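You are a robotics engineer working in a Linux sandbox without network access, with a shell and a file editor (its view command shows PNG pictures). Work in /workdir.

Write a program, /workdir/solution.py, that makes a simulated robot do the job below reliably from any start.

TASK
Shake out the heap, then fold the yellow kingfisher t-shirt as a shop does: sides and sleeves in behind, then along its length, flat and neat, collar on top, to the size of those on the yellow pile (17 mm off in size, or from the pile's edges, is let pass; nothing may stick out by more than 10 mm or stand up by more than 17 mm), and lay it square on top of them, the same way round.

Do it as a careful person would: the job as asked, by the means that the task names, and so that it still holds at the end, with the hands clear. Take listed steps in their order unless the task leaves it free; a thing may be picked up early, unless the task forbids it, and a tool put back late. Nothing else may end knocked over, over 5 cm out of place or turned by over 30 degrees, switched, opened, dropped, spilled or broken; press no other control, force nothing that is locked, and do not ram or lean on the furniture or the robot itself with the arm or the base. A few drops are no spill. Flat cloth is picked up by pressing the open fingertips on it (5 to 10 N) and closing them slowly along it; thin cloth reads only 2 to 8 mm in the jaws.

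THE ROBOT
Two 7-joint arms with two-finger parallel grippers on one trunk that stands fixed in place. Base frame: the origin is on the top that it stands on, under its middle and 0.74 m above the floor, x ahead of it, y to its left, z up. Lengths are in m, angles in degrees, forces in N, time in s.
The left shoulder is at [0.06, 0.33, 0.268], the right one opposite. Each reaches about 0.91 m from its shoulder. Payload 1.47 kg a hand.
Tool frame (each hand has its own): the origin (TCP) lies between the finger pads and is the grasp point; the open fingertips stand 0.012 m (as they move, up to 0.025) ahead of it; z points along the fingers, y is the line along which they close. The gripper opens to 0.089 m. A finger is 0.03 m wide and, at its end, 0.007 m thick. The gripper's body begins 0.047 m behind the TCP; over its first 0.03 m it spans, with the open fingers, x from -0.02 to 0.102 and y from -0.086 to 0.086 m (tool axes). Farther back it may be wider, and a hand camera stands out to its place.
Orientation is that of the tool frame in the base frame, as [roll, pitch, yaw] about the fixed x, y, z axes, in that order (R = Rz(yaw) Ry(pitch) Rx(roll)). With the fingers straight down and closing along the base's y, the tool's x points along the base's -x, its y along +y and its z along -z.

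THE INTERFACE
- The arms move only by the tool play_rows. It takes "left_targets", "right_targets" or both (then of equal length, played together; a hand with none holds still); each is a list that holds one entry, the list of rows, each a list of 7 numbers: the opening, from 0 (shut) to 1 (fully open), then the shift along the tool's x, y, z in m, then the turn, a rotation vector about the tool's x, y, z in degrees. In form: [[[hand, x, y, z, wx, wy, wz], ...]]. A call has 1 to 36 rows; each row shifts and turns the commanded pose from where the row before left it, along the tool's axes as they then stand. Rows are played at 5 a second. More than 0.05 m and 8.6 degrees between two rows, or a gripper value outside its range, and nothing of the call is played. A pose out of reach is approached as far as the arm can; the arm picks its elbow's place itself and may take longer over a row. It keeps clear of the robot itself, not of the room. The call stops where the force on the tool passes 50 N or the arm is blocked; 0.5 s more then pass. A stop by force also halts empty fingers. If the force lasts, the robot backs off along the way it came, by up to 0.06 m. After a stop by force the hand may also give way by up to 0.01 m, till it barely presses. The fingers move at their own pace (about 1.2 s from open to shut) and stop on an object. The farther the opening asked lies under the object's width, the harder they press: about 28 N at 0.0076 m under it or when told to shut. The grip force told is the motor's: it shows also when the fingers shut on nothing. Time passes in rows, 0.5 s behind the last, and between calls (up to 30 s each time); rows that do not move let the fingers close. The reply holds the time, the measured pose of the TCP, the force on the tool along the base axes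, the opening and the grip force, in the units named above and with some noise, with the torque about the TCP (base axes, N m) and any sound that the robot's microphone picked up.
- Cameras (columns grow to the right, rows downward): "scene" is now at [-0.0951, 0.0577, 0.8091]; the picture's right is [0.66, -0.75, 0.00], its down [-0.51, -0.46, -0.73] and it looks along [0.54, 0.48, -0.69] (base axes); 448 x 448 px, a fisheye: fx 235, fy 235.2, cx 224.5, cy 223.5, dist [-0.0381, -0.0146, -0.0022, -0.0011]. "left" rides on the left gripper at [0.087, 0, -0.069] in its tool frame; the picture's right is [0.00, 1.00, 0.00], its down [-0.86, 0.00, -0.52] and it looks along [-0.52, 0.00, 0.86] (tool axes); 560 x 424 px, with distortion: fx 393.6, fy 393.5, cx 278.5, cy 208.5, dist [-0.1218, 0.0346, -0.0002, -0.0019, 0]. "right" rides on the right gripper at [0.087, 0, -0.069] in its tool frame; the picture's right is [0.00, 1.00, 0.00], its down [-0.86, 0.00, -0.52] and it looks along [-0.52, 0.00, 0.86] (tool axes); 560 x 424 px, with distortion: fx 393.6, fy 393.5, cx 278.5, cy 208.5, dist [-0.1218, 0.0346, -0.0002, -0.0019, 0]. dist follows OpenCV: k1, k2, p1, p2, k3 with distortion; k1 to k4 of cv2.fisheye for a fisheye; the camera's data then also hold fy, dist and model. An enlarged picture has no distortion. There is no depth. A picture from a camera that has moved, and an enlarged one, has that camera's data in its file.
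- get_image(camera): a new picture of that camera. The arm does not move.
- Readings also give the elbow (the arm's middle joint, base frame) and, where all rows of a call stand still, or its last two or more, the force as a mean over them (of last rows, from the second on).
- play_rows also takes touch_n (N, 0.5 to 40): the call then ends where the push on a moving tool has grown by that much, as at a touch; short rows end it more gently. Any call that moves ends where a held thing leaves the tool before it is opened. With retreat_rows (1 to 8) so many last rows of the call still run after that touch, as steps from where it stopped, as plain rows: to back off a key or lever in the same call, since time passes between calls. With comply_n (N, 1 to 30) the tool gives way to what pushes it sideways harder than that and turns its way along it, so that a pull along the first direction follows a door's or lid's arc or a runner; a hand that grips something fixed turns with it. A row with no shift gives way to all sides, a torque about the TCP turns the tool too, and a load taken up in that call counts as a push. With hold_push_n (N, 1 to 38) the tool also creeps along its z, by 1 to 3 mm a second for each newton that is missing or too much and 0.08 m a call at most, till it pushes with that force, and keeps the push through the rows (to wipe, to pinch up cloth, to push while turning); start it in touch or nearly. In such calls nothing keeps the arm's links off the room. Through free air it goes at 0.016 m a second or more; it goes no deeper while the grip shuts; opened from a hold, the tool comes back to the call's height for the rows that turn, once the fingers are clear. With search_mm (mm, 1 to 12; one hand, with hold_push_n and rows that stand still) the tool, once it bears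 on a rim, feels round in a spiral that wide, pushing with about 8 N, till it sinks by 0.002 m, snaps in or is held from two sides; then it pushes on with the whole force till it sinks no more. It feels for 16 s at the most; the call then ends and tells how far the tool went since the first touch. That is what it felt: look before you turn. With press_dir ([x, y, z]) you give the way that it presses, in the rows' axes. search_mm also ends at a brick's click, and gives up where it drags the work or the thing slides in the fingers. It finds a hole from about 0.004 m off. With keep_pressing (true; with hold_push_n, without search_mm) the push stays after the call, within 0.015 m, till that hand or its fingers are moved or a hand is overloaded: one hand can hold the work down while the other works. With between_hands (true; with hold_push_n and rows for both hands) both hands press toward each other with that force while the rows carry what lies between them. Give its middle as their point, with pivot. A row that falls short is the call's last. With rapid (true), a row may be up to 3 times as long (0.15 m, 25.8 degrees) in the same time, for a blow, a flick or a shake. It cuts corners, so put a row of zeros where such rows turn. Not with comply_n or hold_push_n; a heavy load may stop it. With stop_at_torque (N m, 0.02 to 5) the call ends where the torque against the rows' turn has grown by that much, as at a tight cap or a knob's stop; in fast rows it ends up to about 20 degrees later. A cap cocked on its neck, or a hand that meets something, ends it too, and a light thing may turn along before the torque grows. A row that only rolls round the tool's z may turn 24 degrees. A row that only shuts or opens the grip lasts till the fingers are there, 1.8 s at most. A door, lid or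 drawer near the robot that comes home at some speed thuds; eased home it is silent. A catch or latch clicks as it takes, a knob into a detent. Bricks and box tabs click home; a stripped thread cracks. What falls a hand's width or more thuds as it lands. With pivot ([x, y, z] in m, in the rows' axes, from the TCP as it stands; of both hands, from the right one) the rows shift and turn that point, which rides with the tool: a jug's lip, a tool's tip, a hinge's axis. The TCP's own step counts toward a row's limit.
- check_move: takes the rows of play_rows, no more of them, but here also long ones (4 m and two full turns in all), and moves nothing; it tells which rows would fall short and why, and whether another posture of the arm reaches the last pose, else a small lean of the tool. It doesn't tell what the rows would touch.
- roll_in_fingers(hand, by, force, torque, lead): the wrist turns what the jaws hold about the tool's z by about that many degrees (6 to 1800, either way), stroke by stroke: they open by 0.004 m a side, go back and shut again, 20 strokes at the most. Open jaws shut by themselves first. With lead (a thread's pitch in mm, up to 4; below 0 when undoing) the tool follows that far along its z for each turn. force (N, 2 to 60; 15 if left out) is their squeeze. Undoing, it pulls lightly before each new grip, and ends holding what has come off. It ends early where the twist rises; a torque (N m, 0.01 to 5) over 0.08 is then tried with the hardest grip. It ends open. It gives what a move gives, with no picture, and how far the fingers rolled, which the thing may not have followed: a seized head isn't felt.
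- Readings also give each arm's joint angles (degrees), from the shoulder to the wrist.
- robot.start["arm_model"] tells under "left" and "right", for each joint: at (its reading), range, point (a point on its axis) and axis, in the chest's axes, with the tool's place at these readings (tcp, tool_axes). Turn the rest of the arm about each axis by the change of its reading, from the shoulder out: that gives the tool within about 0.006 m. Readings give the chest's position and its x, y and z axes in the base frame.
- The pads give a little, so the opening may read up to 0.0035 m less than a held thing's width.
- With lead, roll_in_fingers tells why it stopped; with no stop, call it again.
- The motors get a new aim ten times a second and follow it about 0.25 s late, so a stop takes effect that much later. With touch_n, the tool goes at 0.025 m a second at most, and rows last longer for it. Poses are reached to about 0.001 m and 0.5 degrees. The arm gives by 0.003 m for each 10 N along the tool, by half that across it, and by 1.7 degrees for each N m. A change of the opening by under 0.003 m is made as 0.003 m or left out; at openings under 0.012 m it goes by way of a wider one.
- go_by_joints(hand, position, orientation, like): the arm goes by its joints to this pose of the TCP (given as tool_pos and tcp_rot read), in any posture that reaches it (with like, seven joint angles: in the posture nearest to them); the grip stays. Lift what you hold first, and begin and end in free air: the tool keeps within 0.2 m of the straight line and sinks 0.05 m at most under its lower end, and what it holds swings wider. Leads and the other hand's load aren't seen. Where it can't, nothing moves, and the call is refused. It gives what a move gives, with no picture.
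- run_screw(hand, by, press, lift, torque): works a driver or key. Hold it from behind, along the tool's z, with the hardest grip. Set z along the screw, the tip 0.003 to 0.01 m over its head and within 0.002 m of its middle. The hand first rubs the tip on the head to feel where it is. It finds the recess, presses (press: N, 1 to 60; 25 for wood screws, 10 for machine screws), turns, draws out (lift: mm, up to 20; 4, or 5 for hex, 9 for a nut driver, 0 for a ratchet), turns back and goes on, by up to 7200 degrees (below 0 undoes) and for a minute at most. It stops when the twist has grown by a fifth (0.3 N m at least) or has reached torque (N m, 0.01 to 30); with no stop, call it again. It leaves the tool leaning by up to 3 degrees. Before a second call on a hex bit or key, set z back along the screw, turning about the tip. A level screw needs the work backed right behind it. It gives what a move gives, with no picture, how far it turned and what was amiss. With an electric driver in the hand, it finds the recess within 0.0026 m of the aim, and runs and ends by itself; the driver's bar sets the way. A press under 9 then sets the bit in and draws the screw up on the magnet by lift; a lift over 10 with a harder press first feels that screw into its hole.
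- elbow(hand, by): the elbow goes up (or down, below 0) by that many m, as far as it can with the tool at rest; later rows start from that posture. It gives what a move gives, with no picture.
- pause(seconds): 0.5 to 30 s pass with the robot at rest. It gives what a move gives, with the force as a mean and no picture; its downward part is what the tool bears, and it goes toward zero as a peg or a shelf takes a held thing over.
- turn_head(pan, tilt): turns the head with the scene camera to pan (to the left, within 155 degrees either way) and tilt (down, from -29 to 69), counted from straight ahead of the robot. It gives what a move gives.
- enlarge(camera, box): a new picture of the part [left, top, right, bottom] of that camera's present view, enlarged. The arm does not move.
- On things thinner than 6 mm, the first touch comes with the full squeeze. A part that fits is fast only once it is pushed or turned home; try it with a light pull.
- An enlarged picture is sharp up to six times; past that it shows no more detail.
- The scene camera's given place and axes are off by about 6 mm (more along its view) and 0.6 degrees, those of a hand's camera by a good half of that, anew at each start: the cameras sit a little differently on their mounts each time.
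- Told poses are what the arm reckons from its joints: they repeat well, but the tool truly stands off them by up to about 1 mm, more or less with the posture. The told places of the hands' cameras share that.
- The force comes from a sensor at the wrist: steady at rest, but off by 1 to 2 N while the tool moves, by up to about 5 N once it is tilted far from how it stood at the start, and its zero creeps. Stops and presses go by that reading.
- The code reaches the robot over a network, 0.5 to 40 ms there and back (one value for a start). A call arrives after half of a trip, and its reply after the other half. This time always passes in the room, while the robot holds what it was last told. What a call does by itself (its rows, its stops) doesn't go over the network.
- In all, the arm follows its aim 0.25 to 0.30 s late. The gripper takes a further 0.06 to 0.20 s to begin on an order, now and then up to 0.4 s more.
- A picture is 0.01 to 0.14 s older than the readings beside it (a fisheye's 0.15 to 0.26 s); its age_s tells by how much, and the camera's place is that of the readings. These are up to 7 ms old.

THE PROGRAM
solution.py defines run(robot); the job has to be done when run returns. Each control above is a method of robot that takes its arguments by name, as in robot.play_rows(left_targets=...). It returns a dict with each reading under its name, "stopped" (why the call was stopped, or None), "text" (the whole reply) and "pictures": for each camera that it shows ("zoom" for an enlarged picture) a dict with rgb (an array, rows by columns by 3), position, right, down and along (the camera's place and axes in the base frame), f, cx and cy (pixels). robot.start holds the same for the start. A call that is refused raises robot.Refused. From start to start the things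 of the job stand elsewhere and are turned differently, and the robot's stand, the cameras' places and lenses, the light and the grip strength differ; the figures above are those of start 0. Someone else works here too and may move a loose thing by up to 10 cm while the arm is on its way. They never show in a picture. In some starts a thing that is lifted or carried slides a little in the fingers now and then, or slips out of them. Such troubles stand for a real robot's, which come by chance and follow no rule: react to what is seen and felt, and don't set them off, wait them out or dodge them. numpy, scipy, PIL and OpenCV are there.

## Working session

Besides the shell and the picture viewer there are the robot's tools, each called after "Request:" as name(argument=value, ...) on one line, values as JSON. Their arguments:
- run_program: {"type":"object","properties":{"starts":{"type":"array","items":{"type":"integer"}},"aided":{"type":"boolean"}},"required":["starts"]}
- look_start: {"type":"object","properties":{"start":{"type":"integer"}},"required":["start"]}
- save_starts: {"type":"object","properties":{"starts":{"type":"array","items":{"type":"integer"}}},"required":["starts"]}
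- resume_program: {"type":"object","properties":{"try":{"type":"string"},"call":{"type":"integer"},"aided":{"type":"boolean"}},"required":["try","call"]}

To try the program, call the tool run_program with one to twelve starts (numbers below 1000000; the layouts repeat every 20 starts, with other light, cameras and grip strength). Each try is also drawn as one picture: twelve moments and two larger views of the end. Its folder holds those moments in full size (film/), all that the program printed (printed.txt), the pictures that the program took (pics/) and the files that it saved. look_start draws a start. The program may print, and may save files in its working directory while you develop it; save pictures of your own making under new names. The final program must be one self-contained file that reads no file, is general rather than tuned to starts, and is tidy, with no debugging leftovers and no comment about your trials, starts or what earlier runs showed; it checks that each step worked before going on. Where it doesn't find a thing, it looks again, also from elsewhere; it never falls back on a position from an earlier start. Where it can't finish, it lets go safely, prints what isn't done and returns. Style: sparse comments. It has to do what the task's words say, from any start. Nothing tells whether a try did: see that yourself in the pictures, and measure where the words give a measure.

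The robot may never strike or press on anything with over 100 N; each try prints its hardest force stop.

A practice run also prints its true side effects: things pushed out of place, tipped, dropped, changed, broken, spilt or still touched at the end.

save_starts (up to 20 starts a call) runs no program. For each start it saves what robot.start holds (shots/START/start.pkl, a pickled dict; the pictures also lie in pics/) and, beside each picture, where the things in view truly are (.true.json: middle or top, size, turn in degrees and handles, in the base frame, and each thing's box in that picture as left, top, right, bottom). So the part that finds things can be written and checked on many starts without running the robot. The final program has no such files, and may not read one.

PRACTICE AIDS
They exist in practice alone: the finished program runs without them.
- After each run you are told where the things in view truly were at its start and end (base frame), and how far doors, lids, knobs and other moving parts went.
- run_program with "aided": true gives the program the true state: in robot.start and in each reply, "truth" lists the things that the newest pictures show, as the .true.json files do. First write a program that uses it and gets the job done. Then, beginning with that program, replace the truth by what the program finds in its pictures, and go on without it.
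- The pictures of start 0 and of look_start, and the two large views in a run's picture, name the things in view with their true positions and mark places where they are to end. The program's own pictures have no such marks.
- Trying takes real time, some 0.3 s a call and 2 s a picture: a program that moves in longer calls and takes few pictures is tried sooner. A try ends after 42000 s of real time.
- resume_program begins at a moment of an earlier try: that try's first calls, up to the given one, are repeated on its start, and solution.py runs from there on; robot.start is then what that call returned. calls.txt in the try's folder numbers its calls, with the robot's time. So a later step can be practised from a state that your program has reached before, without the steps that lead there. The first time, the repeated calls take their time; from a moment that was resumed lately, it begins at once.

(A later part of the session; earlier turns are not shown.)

View /workdir/tmp/m.jpg

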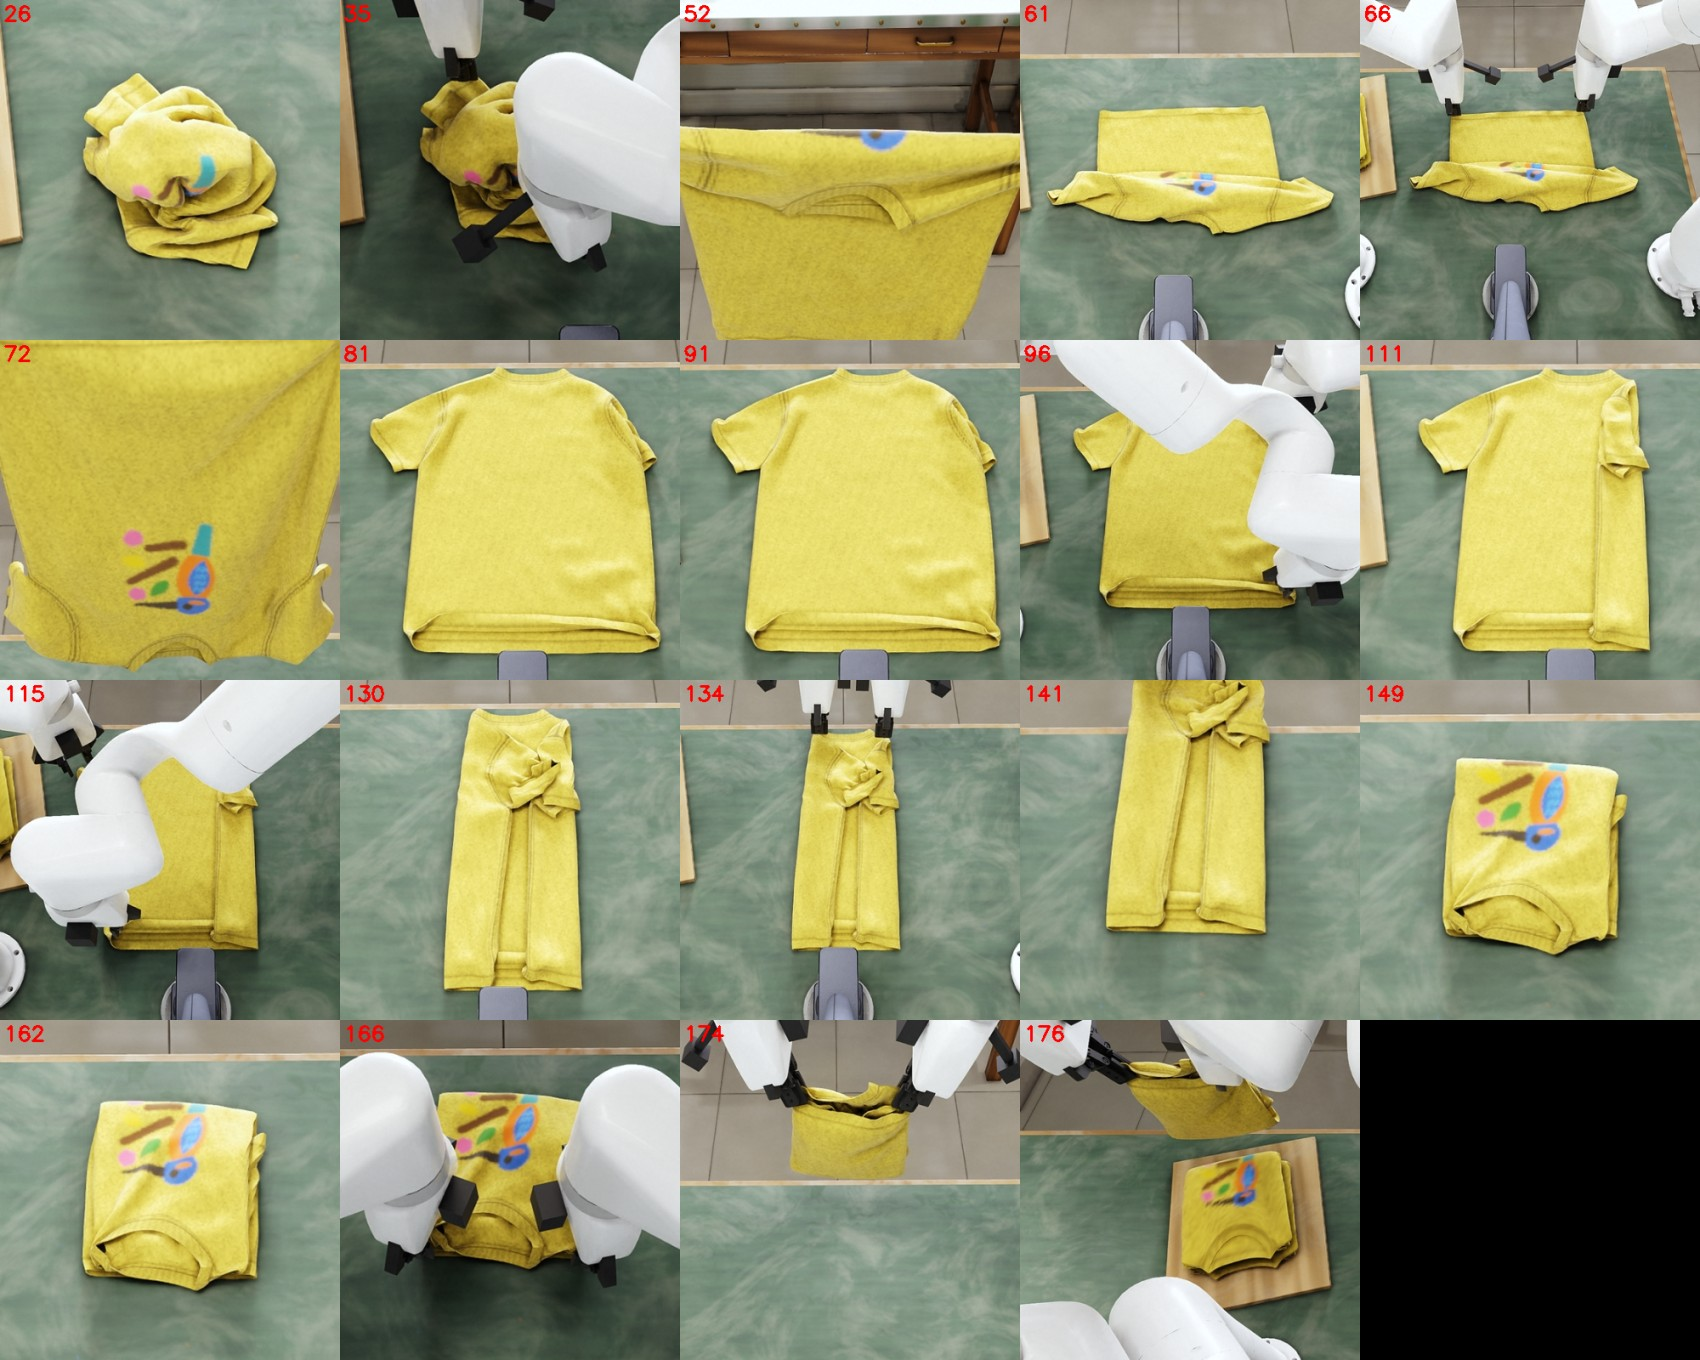

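```bash
cd /workdir && ls && wc -l solution.py dev/*.py && cmp solution.py tmp/final_049.py && echo same && df -h . | tail -1 && ls runs | tail -8
```

```text
__pycache__
dev
pics
runs
shots
solution.py
start0
tmp
  1225 solution.py
    71 dev/arm.py
   302 dev/base.py
   134 dev/cloth.py
    28 dev/dbg.py
    17 dev/e1.py
    10 dev/e10.py
    15 dev/e11.py
    11 dev/e12.py
    12 dev/e13.py
     7 dev/e14.py
    37 dev/e15.py
    27 dev/e16.py
    81 dev/e17.py
    90 dev/e18.py
    20 dev/e19.py
    47 dev/e2.py
    25 dev/e20.py
    24 dev/e21.py
    23 dev/e3.py
    14 dev/e4.py
    66 dev/e5.py
    38 dev/e6.py
    23 dev/e7.py
    27 dev/e8.py
    20 dev/e9.py
    11 dev/edit.py
    13 dev/ends.py
    25 dev/fake.py
    15 dev/final.py
   539 dev/job.py
    22 dev/kin.py
    47 dev/main.py
    37 dev/mock.py
    15 dev/mont.py
    12 dev/ops.py
   298 dev/see.py
    27 dev/stage.py
    35 dev/strip.py
    22 dev/tools.py
     7 dev/zooms.py
  3519 total
same
/dev/vda        252G  2.0G   80G   3% /
048_start637
048_start639
049_start720
049_start721
049_start723
049_start724
049_start727
049_start734
```

```bash
cd /workdir && cat dev/job.py | sed -n 1,520p
```

```text
def tip_pose(xy, z, yaw, lean=(0, 0), gap=0.0):
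    """The pose that has the fingertips at this place."""
    return np.r_[np.r_[xy, z] - TIP * frame(yaw, *lean)[:, 2], yaw, lean, gap / FULL]


def view_pose(xy, yaw):
    """The pose that has the hand's camera straight above this place."""
    lean = -20 * unit(yaw)
    return np.r_[np.r_[xy, 0.47] - frame(yaw, *lean) @ EYE, yaw, lean, 1.0]


def abreast(stations, twist):
    """Poses for hands side by side. A station: x, y, z, heading from right to left, half the span, lean ahead."""
    stations = np.array(stations, float)
    steps = [np.linspace(a, b, 2 + int(abs(b[3] - a[3]) // 25))[1:] for a, b in zip(stations, stations[1:])]
    return {h: np.array([P((x, y) + SIDE[h] * half * unit(across), z, across + 90 + SIDE[h] * twist,
                           lean * unit(across - 90), 0) for x, y, z, across, half, lean in [stations[0], *(s for part in steps for s in part)]])
            for h in HANDS}


def shoulder_pose(h, tip, axis, hang, slopes):
    """A hand at a shoulder of the folded shirt, which lies along the axis (hang 0) or hangs (hang 1).

    slopes: the angles between the fingers and the cloth while it lies and while it hangs.
    """
    s = SIDE[h]
    slope = np.interp(hang**0.85, (0, 1), slopes)
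    r = rz(axis) @ about([0, 1, 0], 85 * hang) @ frame(90 * s - s * SKEW, *unit(-s * SKEW) * (90 - slope))
    lean = lean_of(r)
    return tip_pose(tip[:2], tip[2], nearest(yaw_of(r, lean), 180 + axis - s * (90 + SKEW * (1 - hang))), lean)


def drawn_off(pose, away):
    """Poses in which the fingers open and wipe the cloth's edge flat as they leave along this heading."""
    steps = ((0.005, 0.001, 0.12), (0.01, 0.002, 0.24), (0.015, 0.003, 0.34), (0.022, 0.004, 0.34),
             (0.03, 0.009, 0.34), (0.035, 0.04, 0.34), (0.035, 0.08, 0.34))
    upright = -max(pose[4], 0)
    return [pose + np.r_[unit(away) * d, z, 0, upright * np.interp(z, (0.009, 0.08), (0, 1)), 0, grip] for d, z, grip in steps]


class Pile(collections.namedtuple("Pile", "frame length width top")):
    def clearance(self, points):
        """How far the points lie to the right of the pile's board."""
        return -self.frame.of(points)[..., 1] - self.width / 2 - BOARD_RIM

    def has_moved(self, cam):
        rim = np.array([self.frame.at(u * self.length, v * self.width) for u, v in ((-0.4, -0.5), (0.5, -0.5), (0.5, 0.5), (-0.4, 0.5))])
        share = bare_share(cam, filled(rim, -0.006) & ~filled(rim, -0.022), self.top); log("wood", cam.name, round(share, 3))
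        return share > 0.22


class Folder(Bot):
    pile = cam = outline = trail = lower_half = None
    shakes = doubted = missed = 0
    stacked = False

    def look_down(self, xy, yaws=(90, 270, 180)):
        h = "left" if xy[1] > -0.05 else "right"
        poses = [view_pose(xy, yaw) for yaw in yaws]
        pose = max(poses, key=lambda p: min(self.plan({h: [p, p]}, (0,))[1], 0.03))
        self.park([OTHER[h]])
        self.stage({h: [pose, pose]}, (0,))
        return self.look(h)

    def tune_cameras(self):
        self.take(self.robot.turn_head(pan=0, tilt=62))
        self.park()
        self.head = self.look("scene")
        cams = [self.zoom([(x, y + d, 0) for x in (0.1, 0.55) for d in (-0.2, 0.2)]) for y in (0.15, -0.15)]
        for xy, yaw in (((0.38, -0.2), 90), ((0.42, -0.14), 270), ((0.33, 0.1), 270), ((0.36, 0.08), 90)):
            cams.append(self.look_down(xy, [yaw]))
        self.fix = calibrate(cams)

    def find_pile(self):
        def piles(cam, z):
            return [hull(o) for o in blobs(cloth_mask(cam, z), 0.01) if on_board(cam, o, z)]

        places = ([self.pile.frame.origin] if self.pile else []) + LOOKOUTS
        for xy in places:
            top = self.look_down(xy)
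            found = piles(top, 0.05)
            if found and np.linalg.norm(found[0].mean(0) - xy) > 0.03:
                top = self.look_down(found[0].mean(0))
                found = piles(top, 0.05)
            if found:
                z = height_of(top, self.look_down(found[0].mean(0) - (0, 0.12)), found[0], 0.05)
                self.pile = Pile(*folded_shirt(top, hull(top.on_plane(top.project(raised(found[0], 0.05)), z)[:, :2]), z), z)
                log("pile", self.pile.frame.origin.round(4), round(self.pile.frame.angle, 1), np.round(self.pile[1:], 4))
                return
        raise Upset("the yellow pile was not found")

    def loose_cloth(self, cam, z):
        """The camera's plan of yellow cloth other than the pile."""
        f, length, width, top = self.pile
        box = [(*f.at(u * length, v * width), h) for u in (-0.58, 0.58) for v in (-0.58, 0.58) for h in (0, top + 0.05 * self.stacked)]
        return cloth_mask(cam, z) & ~filled(hull(cam.on_plane(cam.project(box), z)[:, :2]))

    def survey(self, z=0.005):
        """Finds the shirt's outline, taking its rim to lie at height z."""
        self.park()
        self.cam = self.look("scene")
        if self.pile.has_moved(self.cam):
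            self.find_pile()
            self.park()
        found = blobs(self.loose_cloth(self.cam, z))
        if found:
            self.cam = self.zoom(raised(found[0], z))
            found = blobs(self.loose_cloth(self.cam, z))
        for xy in LOOKOUTS[::-1]:
            if not found:
                self.cam = self.look_down(xy)
                found = blobs(self.loose_cloth(self.cam, z))
        if not found:
            raise Upset("the shirt was not found")
        self.outline = found[0]
        show(self, "survey")
        return self.outline

    def has_moved(self):
        """Whether cloth shows outside the outline, unless a second survey has borne that outline out."""
        cam = self.zoom(raised(np.vstack([self.outline - 0.06, self.outline + 0.06]), 0))
        near = filled(self.outline, 0.12) & ~filled(self.outline, 0.015)
        if np.linalg.norm(self.outline.mean(0) - self.doubted) < 0.005 or not blobs(self.loose_cloth(cam, 0.005) & near, 0.0005):
            return False
        self.doubted = self.outline.mean(0)
        return True

    def pinch(self, spots, then, tilts=THIN, flips=(0, 180)):
        """Takes the cloth by its edge: the inner finger holds it down while the outer one comes along the table.

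        spots: hand -> the inner finger's place, the heading into the cloth and the opening. The tilts, open and
        shut, keep the outer finger on the table while the inner one rides on the cloth. The postures are chosen
        to suit the poses in `then`; gives the half turns of the wrists that these need.
        """
        thick = tilts in (HEAPED, FOLDED)
        # Cloth wedges under the tips as they meet, a tilted finger digs in, and near its base an arm hardly gives.
        stiff = {h: np.linalg.norm(spots[h][0] - SHOULDER[h]) < 0.31 for h in spots}
        rise = {h: 0.003 if thick else 0.0012 * stiff[h] for h in spots}
        give = {h: (-0.0004, 0.003) if thick else (-0.0008 if stiff[h] else -0.004, 0.012) for h in spots}
        middle = np.mean([spot[0] for spot in spots.values()], 0)

        def pose(h, shut=0.0, up=0.0, deeper=0.0):
            at, inward, jaw = spots[h]
            n, gap, tilt = unit(inward), (jaw + deeper) * (1 - shut), np.interp(shut, (0, 0.75), tilts)
            z = up - 0.0014 + (gap / 2 + 0.007) * math.radians(tilt) + np.interp(shut, (0.4, 0.8), (0, rise[h]))
            return tip_pose(at + n * (deeper - gap / 2), z, yaw[h], n * tilt, gap)

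        def start(h):
            out = pose(h)[:2] - middle
            x, y = middle + out * max(1, 0.12 / np.linalg.norm(out))
            return P((x, y) if x > 0.22 else (0.22, np.clip(y, -0.12, 0.12)), 0.15, yaw[h], (0, 0), 0.4)

        yaw = {h: nearest(spots[h][1] + 90, then[h][0][3], 180) for h in spots}
        turns = self.stage({h: [start(h), pose(h, up=0.05), pose(h), pose(h, 1), *then[h]] for h in spots}, flips)
        yaw = {h: yaw[h] + turns[h] for h in spots}
        self.go({h: [pose(h, up=0.06), pose(h, up=0.035)] for h in spots})
        if self.has_moved():
            raise Hitch("the shirt was moved")
        rest = {h: self.force(h)[2] for h in spots}
        todo = list(spots)
        for deeper in (0, 0.005, 0.011):
            self.go({h: [pose(h, 0, up, deeper) for up in (0.03, 0.016, 0.008, 0)] for h in todo}); show(self, "pressed")
            if not thick and any(self.force(h)[2] - rest[h] > 21 for h in todo):
                raise Upset("something hard lies under the fingers")
            ease = {h: np.clip((self.force(h)[2] - rest[h] - 7) / 2500, *give[h]) for h in todo}
            for h in todo: dbg_look(self, h)
            try:
                self.play({h: [pose(h, t, ease[h], deeper) for t in np.r_[np.arange(7) / 8, 1, 1]] for h in todo})
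            except Stopped:
                left = {h: 1 - self.opening(h) / (spots[h][2] + deeper) for h in todo}
                self.play({h: [pose(h, t, ease[h] + 0.002, deeper) for t in (left[h], (left[h] + 1) / 2, 1, 1)] for h in todo})
            for _ in range(2):
                dragging = [h for h in todo if self.last[h + "_grasp_force"] < (10 if self.opening(h) > 0.0035 else 3)]
                if dragging:
                    show(self, "still closing")
                    self.play({h: [self.aim[h] + 0.0012 * UP] * 3 for h in dragging})
            show(self, "shut", True)
            todo = [h for h in todo if self.opening(h) < 0.001]
            if not todo:
                self.trail = {h: [] for h in spots}
                return turns
            log("MISS", todo)
            self.go({h: self.pose(h) + 0.03 * UP for h in todo})
        raise Hitch("the fingers did not catch the cloth")

    def holds(self, h):
        return self.grip[h] < 0.05 and self.opening(h) > 0.0004

    def carry(self, goals, turns, step=0.04, **opts):
        paths = self.route({h: np.array(g) + YAW * turns[h] for h, g in goals.items()}, step)
        try:
            self.play(paths, **opts)
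        finally:
            reached = np.argmin(sum(np.linalg.norm(np.array(p)[:, :3] - self.pos(h), axis=1) for h, p in paths.items()))
            self.trail = {h: self.trail[h] + p[:reached + 1] for h, p in paths.items()}
        if not all(self.holds(h) for h in goals):
            raise Hitch("the cloth slipped out of the fingers")

    def release(self, away):
        self.trail = None
        try:
            self.go({h: drawn_off(self.aim[h], a) for h, a in away.items()})
        except Stopped:
            self.drop()

    def let_go(self):
        """Takes what the hands still hold back the way it came, and leaves it on the table."""
        with contextlib.suppress(Upset, self.robot.Refused):
            if self.trail and self.trail["left"] and any(self.holds(h) for h in HANDS):
                self.go({h: poses[::-1] for h, poses in self.trail.items()})
        with contextlib.suppress(Upset, self.robot.Refused):
            self.drop()

    def rise(self):
        """Takes the low hands up and away from the trunk."""
        low = {h: self.pose(h) for h in HANDS if self.pos(h)[2] < 0.15}
        if low:
            self.go({h: [P(z=max(p[2], 0.1)), P((max(p[0], 0.26 + 0.3 * abs(p[1])), p[1]), 0.18, lean=(0, 0))] for h, p in low.items()})

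    def drop(self):
        self.trail = None
        self.go({h: P(grip=0.36) for h in HANDS}, wait=2)
        self.rise()

    def shake_out(self, hem, kept):
        """Lifts the shirt by two ends, shakes it and lays it print up; gives where the end to take again lies."""
        above = self.look_down(self.outline.mean(0))
        self.park()
        outline = (blobs(filled(self.outline, 0.005) & cloth_mask(above, 0.008)) or [self.outline])[0]
        ends = far_ends(outline, self.pile.clearance, hem, kept)
        tilts = HEAPED if self.shakes and filled(outline).sum() * CELL**2 < 0.055 else THIN
        spots = {h: (p + 0.02 * unit(a), a, 0.033) for h, (p, a) in zip(HANDS, ends)}
        left, right = (spots[h][0] for h in HANDS)
        half, y = max(np.linalg.norm(left - right) / 2, 0.1), -0.025

        def at(x, z, lean=0):
            return x, y, z, 90, half, lean

        lift = [(*(left + right) / 2, 0.12, nearest(heading(left - right), 75), half, 0), at(0.42, 0.5)]
        turns = self.pinch(spots, abreast(lift + [(x, y, z, 90, 0.235, lean) for x, z, lean in (OUTWARD[0], *INWARD[1:])], 0), tilts)
        self.carry(abreast(lift, 0), turns, 0.048)
        slack = self.force("right")[1] - self.force("left")[1]
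        while half < 0.26 and self.force("right")[1] - self.force("left")[1] < slack + 1.8:
            half += 0.015
            self.carry(abreast([at(0.42, 0.5)], 0), turns)
        show(self, "stretched %.3f" % half)
        half -= 0.012
        self.carry(abreast([at(0.42, z) for z in (0.5, 0.38, 0.5, 0.5, 0.38, 0.5, 0.5)], 0), turns, 0.13, rapid=True)
        sheet = np.array([(0.42, y + v, z) for v in (-0.1, 0.1) for z in (0.3, 0.44)])
        share = print_share(self.zoom(sheet + (0, 0, 0.03)), sheet, tail=True); log("cuff print share", share)
        lay = OUTWARD if share > 0.002 else [(min(x + 0.07 * (self.shakes > 0), 0.58), z, lean) for x, z, lean in INWARD]
        self.carry(abreast([at(*station) for station in lay], 0), turns); show(self, "cuffs laid")
        newer = "right" if kept is None else max(HANDS, key=lambda h: np.linalg.norm(spots[h][0] - kept))
        kept = self.pos(newer)[:2]
        self.drop()
        self.shakes += 1
        return kept if self.shakes > 1 else None

    def lay_by_hem(self, f, hem_half, across):
        """Hangs the shirt by its hem and lays it face down. If the other side faces the trunk, it is laid
        sideways instead, so that the hands can change corners; then the answer is False."""
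        uv = f.of(self.outline)
        uv = uv[(uv[:, 0] < 0.06) & (np.abs(uv[:, 1]) < hem_half + 0.03)]
        across = nearest(f.angle + 90, across, 180)
        spots = {}
        for h in HANDS:
            s = SIDE[h] * round(unit(across) @ f.V)
            v = edge_at(uv, s, 0.025) - s * 0.012
            spots[h] = (f.at(edge_at(uv[:, ::-1], -1, v - s * 0.006) + 0.019, v), f.angle, JAW + 0.002)
        left, right = (spots[h][0] for h in HANDS)
        span = np.linalg.norm(left - right) / 2
        half = min(span + 0.008, HEM_HALF - 0.01)
        lift = [(*(left + right) / 2, 0.08, across, span, 0), (0.45, MIDDLE_Y, 0.5, 90, half, 10)]
        # The left cuff needs room for a finger between itself and the board.
        shy = np.clip(0.05 - self.pile.clearance((0.435, MIDDLE_Y + 0.254)), 0, 0.06); log("shy", shy)
        bed = Frame((0.135, MIDDLE_Y - 0.3 * shy), -math.degrees(0.7 * shy / 0.333))
        down = [(*bed.at(u, 0), z, bed.angle + 90, half, lean) for u, z, lean in ((0.425, 0.45, 20), (0.215, 0.24, 0), (0, 0.03, -35))]
        aside = [(0.358, y, z, 0, half, lean) for y, z, lean in ASIDE]
        turns = self.pinch(spots, abreast(lift + down + lift[1:] + (aside if abs(across - 90) < 60 else []), 90))
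        self.carry(abreast(lift, 90), turns)
< truncated lines 283-293 >
...   return facing

    def lies_flat(self):
        """Whether the shirt lies spread and face down before the trunk, its hem nearest."""
        try:
            f, width, _ = body_of(self.outline, 0.22)
        except Upset:
            return False
        u, v = f.of(self.outline).T
        rim = np.minimum(np.abs(u), np.abs(np.abs(v) - width / 2))[u < 0.21]
        neck = min(u[s * v > 0.02].max(initial=0) for s in (1, -1))
        log("flat?", f.origin.round(4), round(f.angle, 1), round(width, 4), round(neck, 4), rim.max().round(4))
        shaped = (rim.max() < 0.028 and abs(width / (2 * HEM_HALF) - 1.02) < 0.05 and 1.35 < neck / (2 * HEM_HALF) < 1.47
                  and np.abs(v[u > neck - 0.008]).max() < 0.12)
        placed = (abs(f.angle) < 13 and f.origin[0] < 0.14 and abs(f.origin[1] - MIDDLE_Y) < 0.03
                  and self.pile.clearance(self.outline).min() > 0.026)
        return shaped and placed and print_share(self.cam, raised(self.outline, 0)) < 0.002

    def spread(self):
        """Shakes the shirt out and lays it flat."""
        tries, across, kept = 4, 75, None
        for _ in range(ROUNDS):
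            self.survey()
            if self.shakes and self.lies_flat():
                return
            hem = self.shakes and find_hem(self.outline)
            if hem and tries and hem[0].origin[0] > 0.16:
                with contextlib.suppress(Unreachable):
                    tries, across, kept = tries - 1, 75 if self.lay_by_hem(*hem, across) else 180, None
                    continue
            tries, across, kept = 4, 75, self.shake_out(hem, kept)
        raise Upset("the shirt could not be spread out")

    def press_sleeves(self):
        f, _, length = body_of(self.outline, 0.22)
        cloth = filled(self.outline)
        spots = ((0.089, 0.16), (0.124, 0.165), (0.159, 0.17), (0.114, 0.205), (0.144, 0.205))
        places = {h: [f.at(length - u, s * v) for u, v in spots] for h, s in SIDE.items()}
        places = {h: [p for p in ps if cloth[cells(p)] and self.pile.clearance(p) > 0.03] for h, ps in places.items()}
        self.pat({h: ps for h, ps in places.items() if ps}, {h: f.angle + 25 * s for h, s in SIDE.items()}, 0.002, 0.035)

    def pat(self, places, angle, z, clear, lean=(0, 0), staged=False):
        """Presses the cloth down to height z at these places, the fingers side by side across the angle."""
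        if not staged:
            self.stage({h: [tip_pose(ps[0], z + 0.12, angle[h] + 180, lean)] + [tip_pose(p, z, angle[h] + 180, lean) for p in ps]
                        for h, ps in places.items()})
        with contextlib.suppress(Stopped):
            self.go({h: [tip_pose(p, t, nearest(angle[h], self.pose(h)[3], 180), lean, 0.014)
                         for p in ps for t in (clear, clear - 0.001, z + 0.011, z, z, clear)] for h, ps in places.items()}, 0.045)
        self.go({h: P(z=z + 0.15) for h in places}); show(self, "patted")

    def fold_side(self, s):
        """Folds the right (-1) and then the left (1) side over, with its sleeve."""
        f, width, length = body_of(self.survey(), 0.22)
        uv = f.of(self.outline)
        # The folds spread when they are pressed flat, most where the sleeves lie.
        wanted = self.pile.width - NARROWER
        if s < 0:
            hem_v, top_v = -wanted / 2
        elif abs(width - HEM_HALF - wanted[0] / 2) > 0.025:
            raise Upset("the right side did not stay folded")
        else:
            hem_v, top_v = wanted + (edge_at(uv, -1, 0.03, 0.02), edge_at(uv, -1, 0.37, 0.03))
        line = Frame(f.at(0.03, hem_v), heading(f.at(0.37, top_v) - f.at(0.03, hem_v)))
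        log("side", s, f.origin.round(4), round(f.angle, 1), round(width, 4), round(length, 4), "line", line.at(0, 0).round(4), line.at(0.34, 0).round(4))
        v = edge_at(uv, s, 0.025) - s * 0.019
        hem = f.at(edge_at(uv[:, ::-1], -1, v) + 0.02, v)
        corner, inward, jaw = self.outline[np.argmax(uv @ (0.25, s))], f.angle - s * 60, JAW
        cuff = corner + 0.017 * unit(inward) + 0.013 * unit(inward - s * 90)
        if s * f.of(corner)[1] < edge_at(uv, s, 0.2) * s + 0.058:
            # The sleeve is curled under: it goes over as it lies, held by its rolled edge.
            corner, inward, jaw = f.at(length - 0.115, edge_at(uv, s, length - 0.115)), f.angle - s * 97, JAW + 0.006; log("CURLED")
            cuff = corner + 0.021 * unit(inward)
        log("clearance", self.pile.clearance(corner))
        if self.pile.clearance(corner) < 0.023:
            raise Upset("the sleeve lies too near the pile")
        near, far = HANDS[::s]
        droop = np.clip(length - 0.118 - f.of(corner)[0], 0, 0.025); log("droop", droop)
        past_base = np.interp(np.linalg.norm(hem - SHOULDER[near]), (0.165, 0.195), (30, 0)); log("past base", past_base)
        spots = {near: (cuff, inward, jaw), far: (hem, f.angle - s * (90 + past_base), JAW)}
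        log("   cuff", f.of(corner).round(4), "hem", f.of(hem).round(4))

        def arc(h, lean):
            at, inward, _ = spots[h]
            slack, ahead, end = (CUFF_SLACK - droop / 2, droop, 0.012 if s < 0 else 0.02) if h == near else (HEM_SLACK, 0, 0.012)
            r = s * line.of(at)[1] - slack
            skew = nearest(inward - line.angle + s * 90, 0)
            return [tip_pose(at + line.U * ahead * t - s * line.V * r * (1 - math.cos(math.pi * t)),
                             0.72 * r * math.sin(math.pi * t) + end * min(1, 2 * t) + 0.002,
                             nearest(inward + 90, 180, 180) - 2 * skew * t, s * line.V * lean * t) for t in np.arange(1, 13) / 12]

        options = [{near: arc(near, a), far: arc(far, b)} for a, b in ((25, 12), (25, 0), (12, 0), (0, 0))]
        paths = max(options, key=lambda paths: min(self.plan(paths)[1], 0.015))
        self.carry(paths, self.pinch(spots, paths), 0.048); show(self, "folded")
        self.release({h: 2 * line.angle - spots[h][1] + 180 for h in HANDS})
        self.go({near: P(lean=(0, 0)), far: P((0.25, -0.2 * s), 0.2, lean=(0, 0))})
        self.pat({near: [line.at(length - u, -s * v) for u, v in SLEEVE_PATS]}, {near: line.angle}, 0.005 + 0.001 * s, 0.045, staged=True)

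    def fold_up(self):
        """Draws the shirt out by its shoulders, folds them back onto the hem and creases the fold."""
        f, width, length = body_of(self.survey(0.003), 0.4)
        uv = f.of(self.outline)
        log("strip", f.origin.round(4), round(f.angle, 1), round(width, 4), round(length, 4), [(u, round(edge_at(uv, 1, u), 4), round(edge_at(uv, -1, u), 4)) for u in (0.02, 0.1, 0.2, 0.3, 0.35, 0.4)])
        if abs(width - self.pile.width + 0.003) > 0.015 or np.ptp(uv[:, 1]) > self.pile.width + 0.024 or length < 0.41:
            raise Upset("the sides are not folded to the pile's width")
        beyond, out = 0.031, 0.265 - f.origin[0]
        held = {h: edge_at(uv, s, length - 0.06) - s * 0.02 for h, s in SIDE.items()}
        lines = {h: min(edge_at(uv[:, ::-1], 1, v) - 0.025, length - 0.034) for h, v in held.items()}; log("lines", {h: round(length - u, 4) for h, u in lines.items()})

        def poses(g, h, stations):
            return [tip_pose(g.at(u, held[h]), z, f.angle + 180 + 90 * SIDE[h], lean * g.U) for u, z, lean in stations]

        def over(g, h, line):
            end = length - beyond - line
            return poses(g, h, ((line - 0.03, 0.075, 0), (line - 0.1, 0.09, 5), (line - 0.25, 0.095, 10),
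                                (end + 0.035, 0.1, 15), (end + 0.012, 0.06, 18), (end + 0.003, 0.035, 20), (end, 0.02, 20)))

        draw = {h: poses(f, h, ((u + 0.01, 0.02, -3), (u + out, 0.04, 0))) for h, u in lines.items()}
        g = Frame(f.at(out, 0), f.angle)
        back = {h: over(g, h, lines[h]) for h in HANDS}
        turns = self.pinch({h: (f.at(lines[h], v), f.angle + 180, 0.04) for h, v in held.items()},
                           {h: draw[h] + back[h] + drawn_off(back[h][-1], f.angle + 180)[3:4] for h in HANDS}, LAYERED)
        self.carry(draw, turns); show(self, "drawn")
        found = blobs(self.loose_cloth(self.zoom([(*g.at(u, v), 0) for u in (-0.06, 0.3) for v in (-0.14, 0.14)]), 0.005))
        if not found or abs(g.of(found[0])[:, 0].min()) > 0.04:
            raise Upset("the shirt did not follow when it was drawn out")
        # The shirt swings toward the hand with the deeper bite; that hand has to stop short by as much.
        g = body_of(found[0], 0.2)[0]
        line, ahead = np.mean(list(lines.values())), g.U @ (self.pos("left") - self.pos("right"))[:2] / 2
        log("hem now", g.origin, g.angle, ahead)
        self.carry({h: over(g, h, line + s * ahead) for h, s in SIDE.items()}, turns); show(self, "collar folded")
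        for h in HANDS: dbg_look(self, h)
        self.release(dict.fromkeys(HANDS, g.angle + 180))
        self.rise()
        hem = g.origin
        g, _, length = body_of(self.survey(0.012), 0.17); log("before crease", g.origin, g.angle, length)
        self.lower_half = length - g.of(hem)[0]
        self.pat({"right": [g.at(length - 0.012, v) for v in (0.016, -0.016, 0.048, -0.048, 0.078, -0.078)]},
                 {"right": g.angle}, 0.006, 0.045)

    def stack(self):
        """Takes all layers beside the collar and lays the shirt on the pile."""
        self.find_pile()
        self.survey(0.01)
        self.look_down(self.outline.mean(0)); self.park()  #DBG
        f, length, width = folded_shirt(self.cam, hull(self.outline), 0.01)
        log("package", f.origin.round(4), round(f.angle, 1), round(width, 4), round(length, 4))
        if max(abs(length - self.pile.length - 0.004), abs(width - self.pile.width)) > 0.02 or abs(f.angle) > 45:
            raise Upset("the shirt is not folded like those on the pile")
        bite = 0.036 + 0.006 * min(self.missed, 2)
        hang = np.clip(self.lower_half, length - 0.023, length - 0.007) - bite; log("hem behind tips", length - self.lower_half, "line", length - hang)
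        half = self.pile.width / 2 - 0.023
        spots = {h: (f.at(length / 2 - hang, s * half), f.angle - SKEW * s, bite + 0.011) for h, s in SIDE.items()}
        # The hanging shirt slews a little to the left.
        pile, top = Frame(self.pile.frame.origin, self.pile.frame.angle - SLEW), self.pile.top + 0.007

        def lay(h, g, z, slopes, past=0.0):
            """The fold touches down a little past its place and is drawn back to it."""
            poses = [shoulder_pose(h, (*g.at(length / 2 + past, SIDE[h] * half), top + hang + 0.035), g.angle, 1, slopes)]
            for t in np.arange(13) / 12:
                back, up = np.abs(unit(90 - 90 * t)) ** 1.2
                tip = (*g.at(length / 2 + past * (1 - t) - hang * back, SIDE[h] * half), z + 0.007 + (hang - 0.012) * up)
                poses.append(shoulder_pose(h, tip, g.angle, 1 - t, slopes))
            return poses

        def away(g):
            return {h: g.angle + 180 - SKEW * s for h, s in SIDE.items()}

        here = {h: lay(h, f, 0, (80, 0)) for h in HANDS}
        lift = {h: here[h][-2::-2] for h in HANDS}
        down = {"left": lay("left", pile, top, (110, 0), 0.006),
                "right": lay("right", pile, top, (78, np.interp(pile.angle, (-12, 7), (-8, -28))), 0.004)}
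        # The hands work so close together that both cameras have to face outward.
        turns = self.pinch(spots, {h: lift[h] + down[h][1::3] + drawn_off(down[h][-1], away(pile)[h])[4:] for h in HANDS}, FOLDED, (180,))
        for h in HANDS: dbg_look(self, h)
        self.carry({h: lift[h][:2] for h in HANDS}, turns); show(self, "raised")
        under = [cloth_share(self.look(h), [(*f.at(length / 2 - hang + u, s * v), 0.003) for u in (-0.02, 0.01) for v in (0.05, 0.08)])
                 for h, s in SIDE.items()]; log("under", under)
        if max(under) > 0.25:
            self.missed += 1
            self.carry({h: here[h][-3:] for h in HANDS}, turns)
            self.release(away(f))
            raise Hitch("the fingers did not catch the lower half")
        self.carry({h: lift[h][2:] for h in HANDS}, turns); show(self, "lifted")
        sheet = [(*f.at(length / 2, v), z) for v in (-0.12, 0.12) for z in (0.07, 0.32)]
        cam = self.zoom(sheet + [(*f.at(-length / 2, v), 0) for v in (-0.13, 0.13)])
        if blobs(self.loose_cloth(cam, 0) & ~filled(hull(cam.on_plane(cam.project(sheet))[:, :2]), 0.01), 0.001):
            raise Upset("the fingers did not catch all layers")
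        self.carry({h: down[h][:1] * 3 for h in HANDS}, turns, 0.03)
        if self.pile.has_moved(self.zoom([(*pile.at(u, v), z) for u in (-0.15, 0.15) for v in (-0.13, 0.13) for z in (0, 0.15)])):
            raise Hitch("the pile was moved")
        self.carry(down, turns, 0.03); show(self, "laid", True)
        for h in HANDS: dbg_look(self, h)
        self.stacked = True
        self.release(away(pile)); show(self, "released", True)

    def smooth(self):
        """Pats the shirt flat on the pile, as deep as a first press shows that it gives."""
        pile, z = self.pile.frame, self.pile.top + 0.026
        self.go({"left": P(pile.at(0.03, 0.1), 0.25, lean=(0, 0)), "right": P((0.4, 0.05), 0.25, lean=(0, 0))})
        end_views(self)  #DBG
        self.park(["right"])
        poses = [tip_pose(pile.at(0.03, 0), z + up, pile.angle + 180, gap=0.014) for up in (0.12, 0.04)]
        turn = self.stage({"left": poses})["left"]
        self.go({"left": poses[1] + YAW * turn})
        rest = self.force("left")[2]
        while self.force("left")[2] < rest + 4 and z > self.pile.top + 0.006:
            z -= 0.002
            self.go({"left": tip_pose(pile.at(0.03, 0), z, pile.angle + 180 + turn, gap=0.014)}); show(self, "felt %.3f" % z)
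        self.go({"left": poses[1] + YAW * turn})
        rows = ((0.092, (0, 0.035, -0.035, 0.07, -0.07), 0), (0.055, (0.07, 0.025, -0.025, -0.07), 0), (0.018, (-0.07, -0.025, 0.025, 0.07), 0),
                (-0.02, (0.07, 0.025, -0.025, -0.07), -5), (-0.057, (-0.07, -0.035, 0.035, 0.07), -12), (-0.088, (0.07, 0.042, -0.042, -0.07), -15))
        for u, vs, lean in rows:
            self.pat({"left": [pile.at(u, v) for v in vs]}, {"left": pile.angle}, z + 0.002 - lean * 0.0002, z + 0.04, (lean, 0), lean == 0)

    def faults(self):
        """What keeps the shirt from lying square on the pile, as seen from above."""
        f, length, width, top = self.pile
        cam = self.look_down(f.origin)
        self.park()
        found = [o for o in blobs(cloth_mask(cam, top + 0.02), 0.01) if np.linalg.norm(o.mean(0) - f.origin) < 0.1]
        if not found or blobs(self.loose_cloth(self.look("scene"), 0.005)):
            return ["the shirt does not lie on the pile"]
        uv = f.of(found[0])
        over = np.r_[uv.max(0), -uv.min(0)] - np.array([length, width] * 2) / 2; log("over", over.round(4), print_share(cam, raised(found[0], top + 0.02)))
        return ["the shirt is not square with the pile's edges"] * int(np.abs(over).max() > 0.017)

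    def fold_and_stack(self):
```

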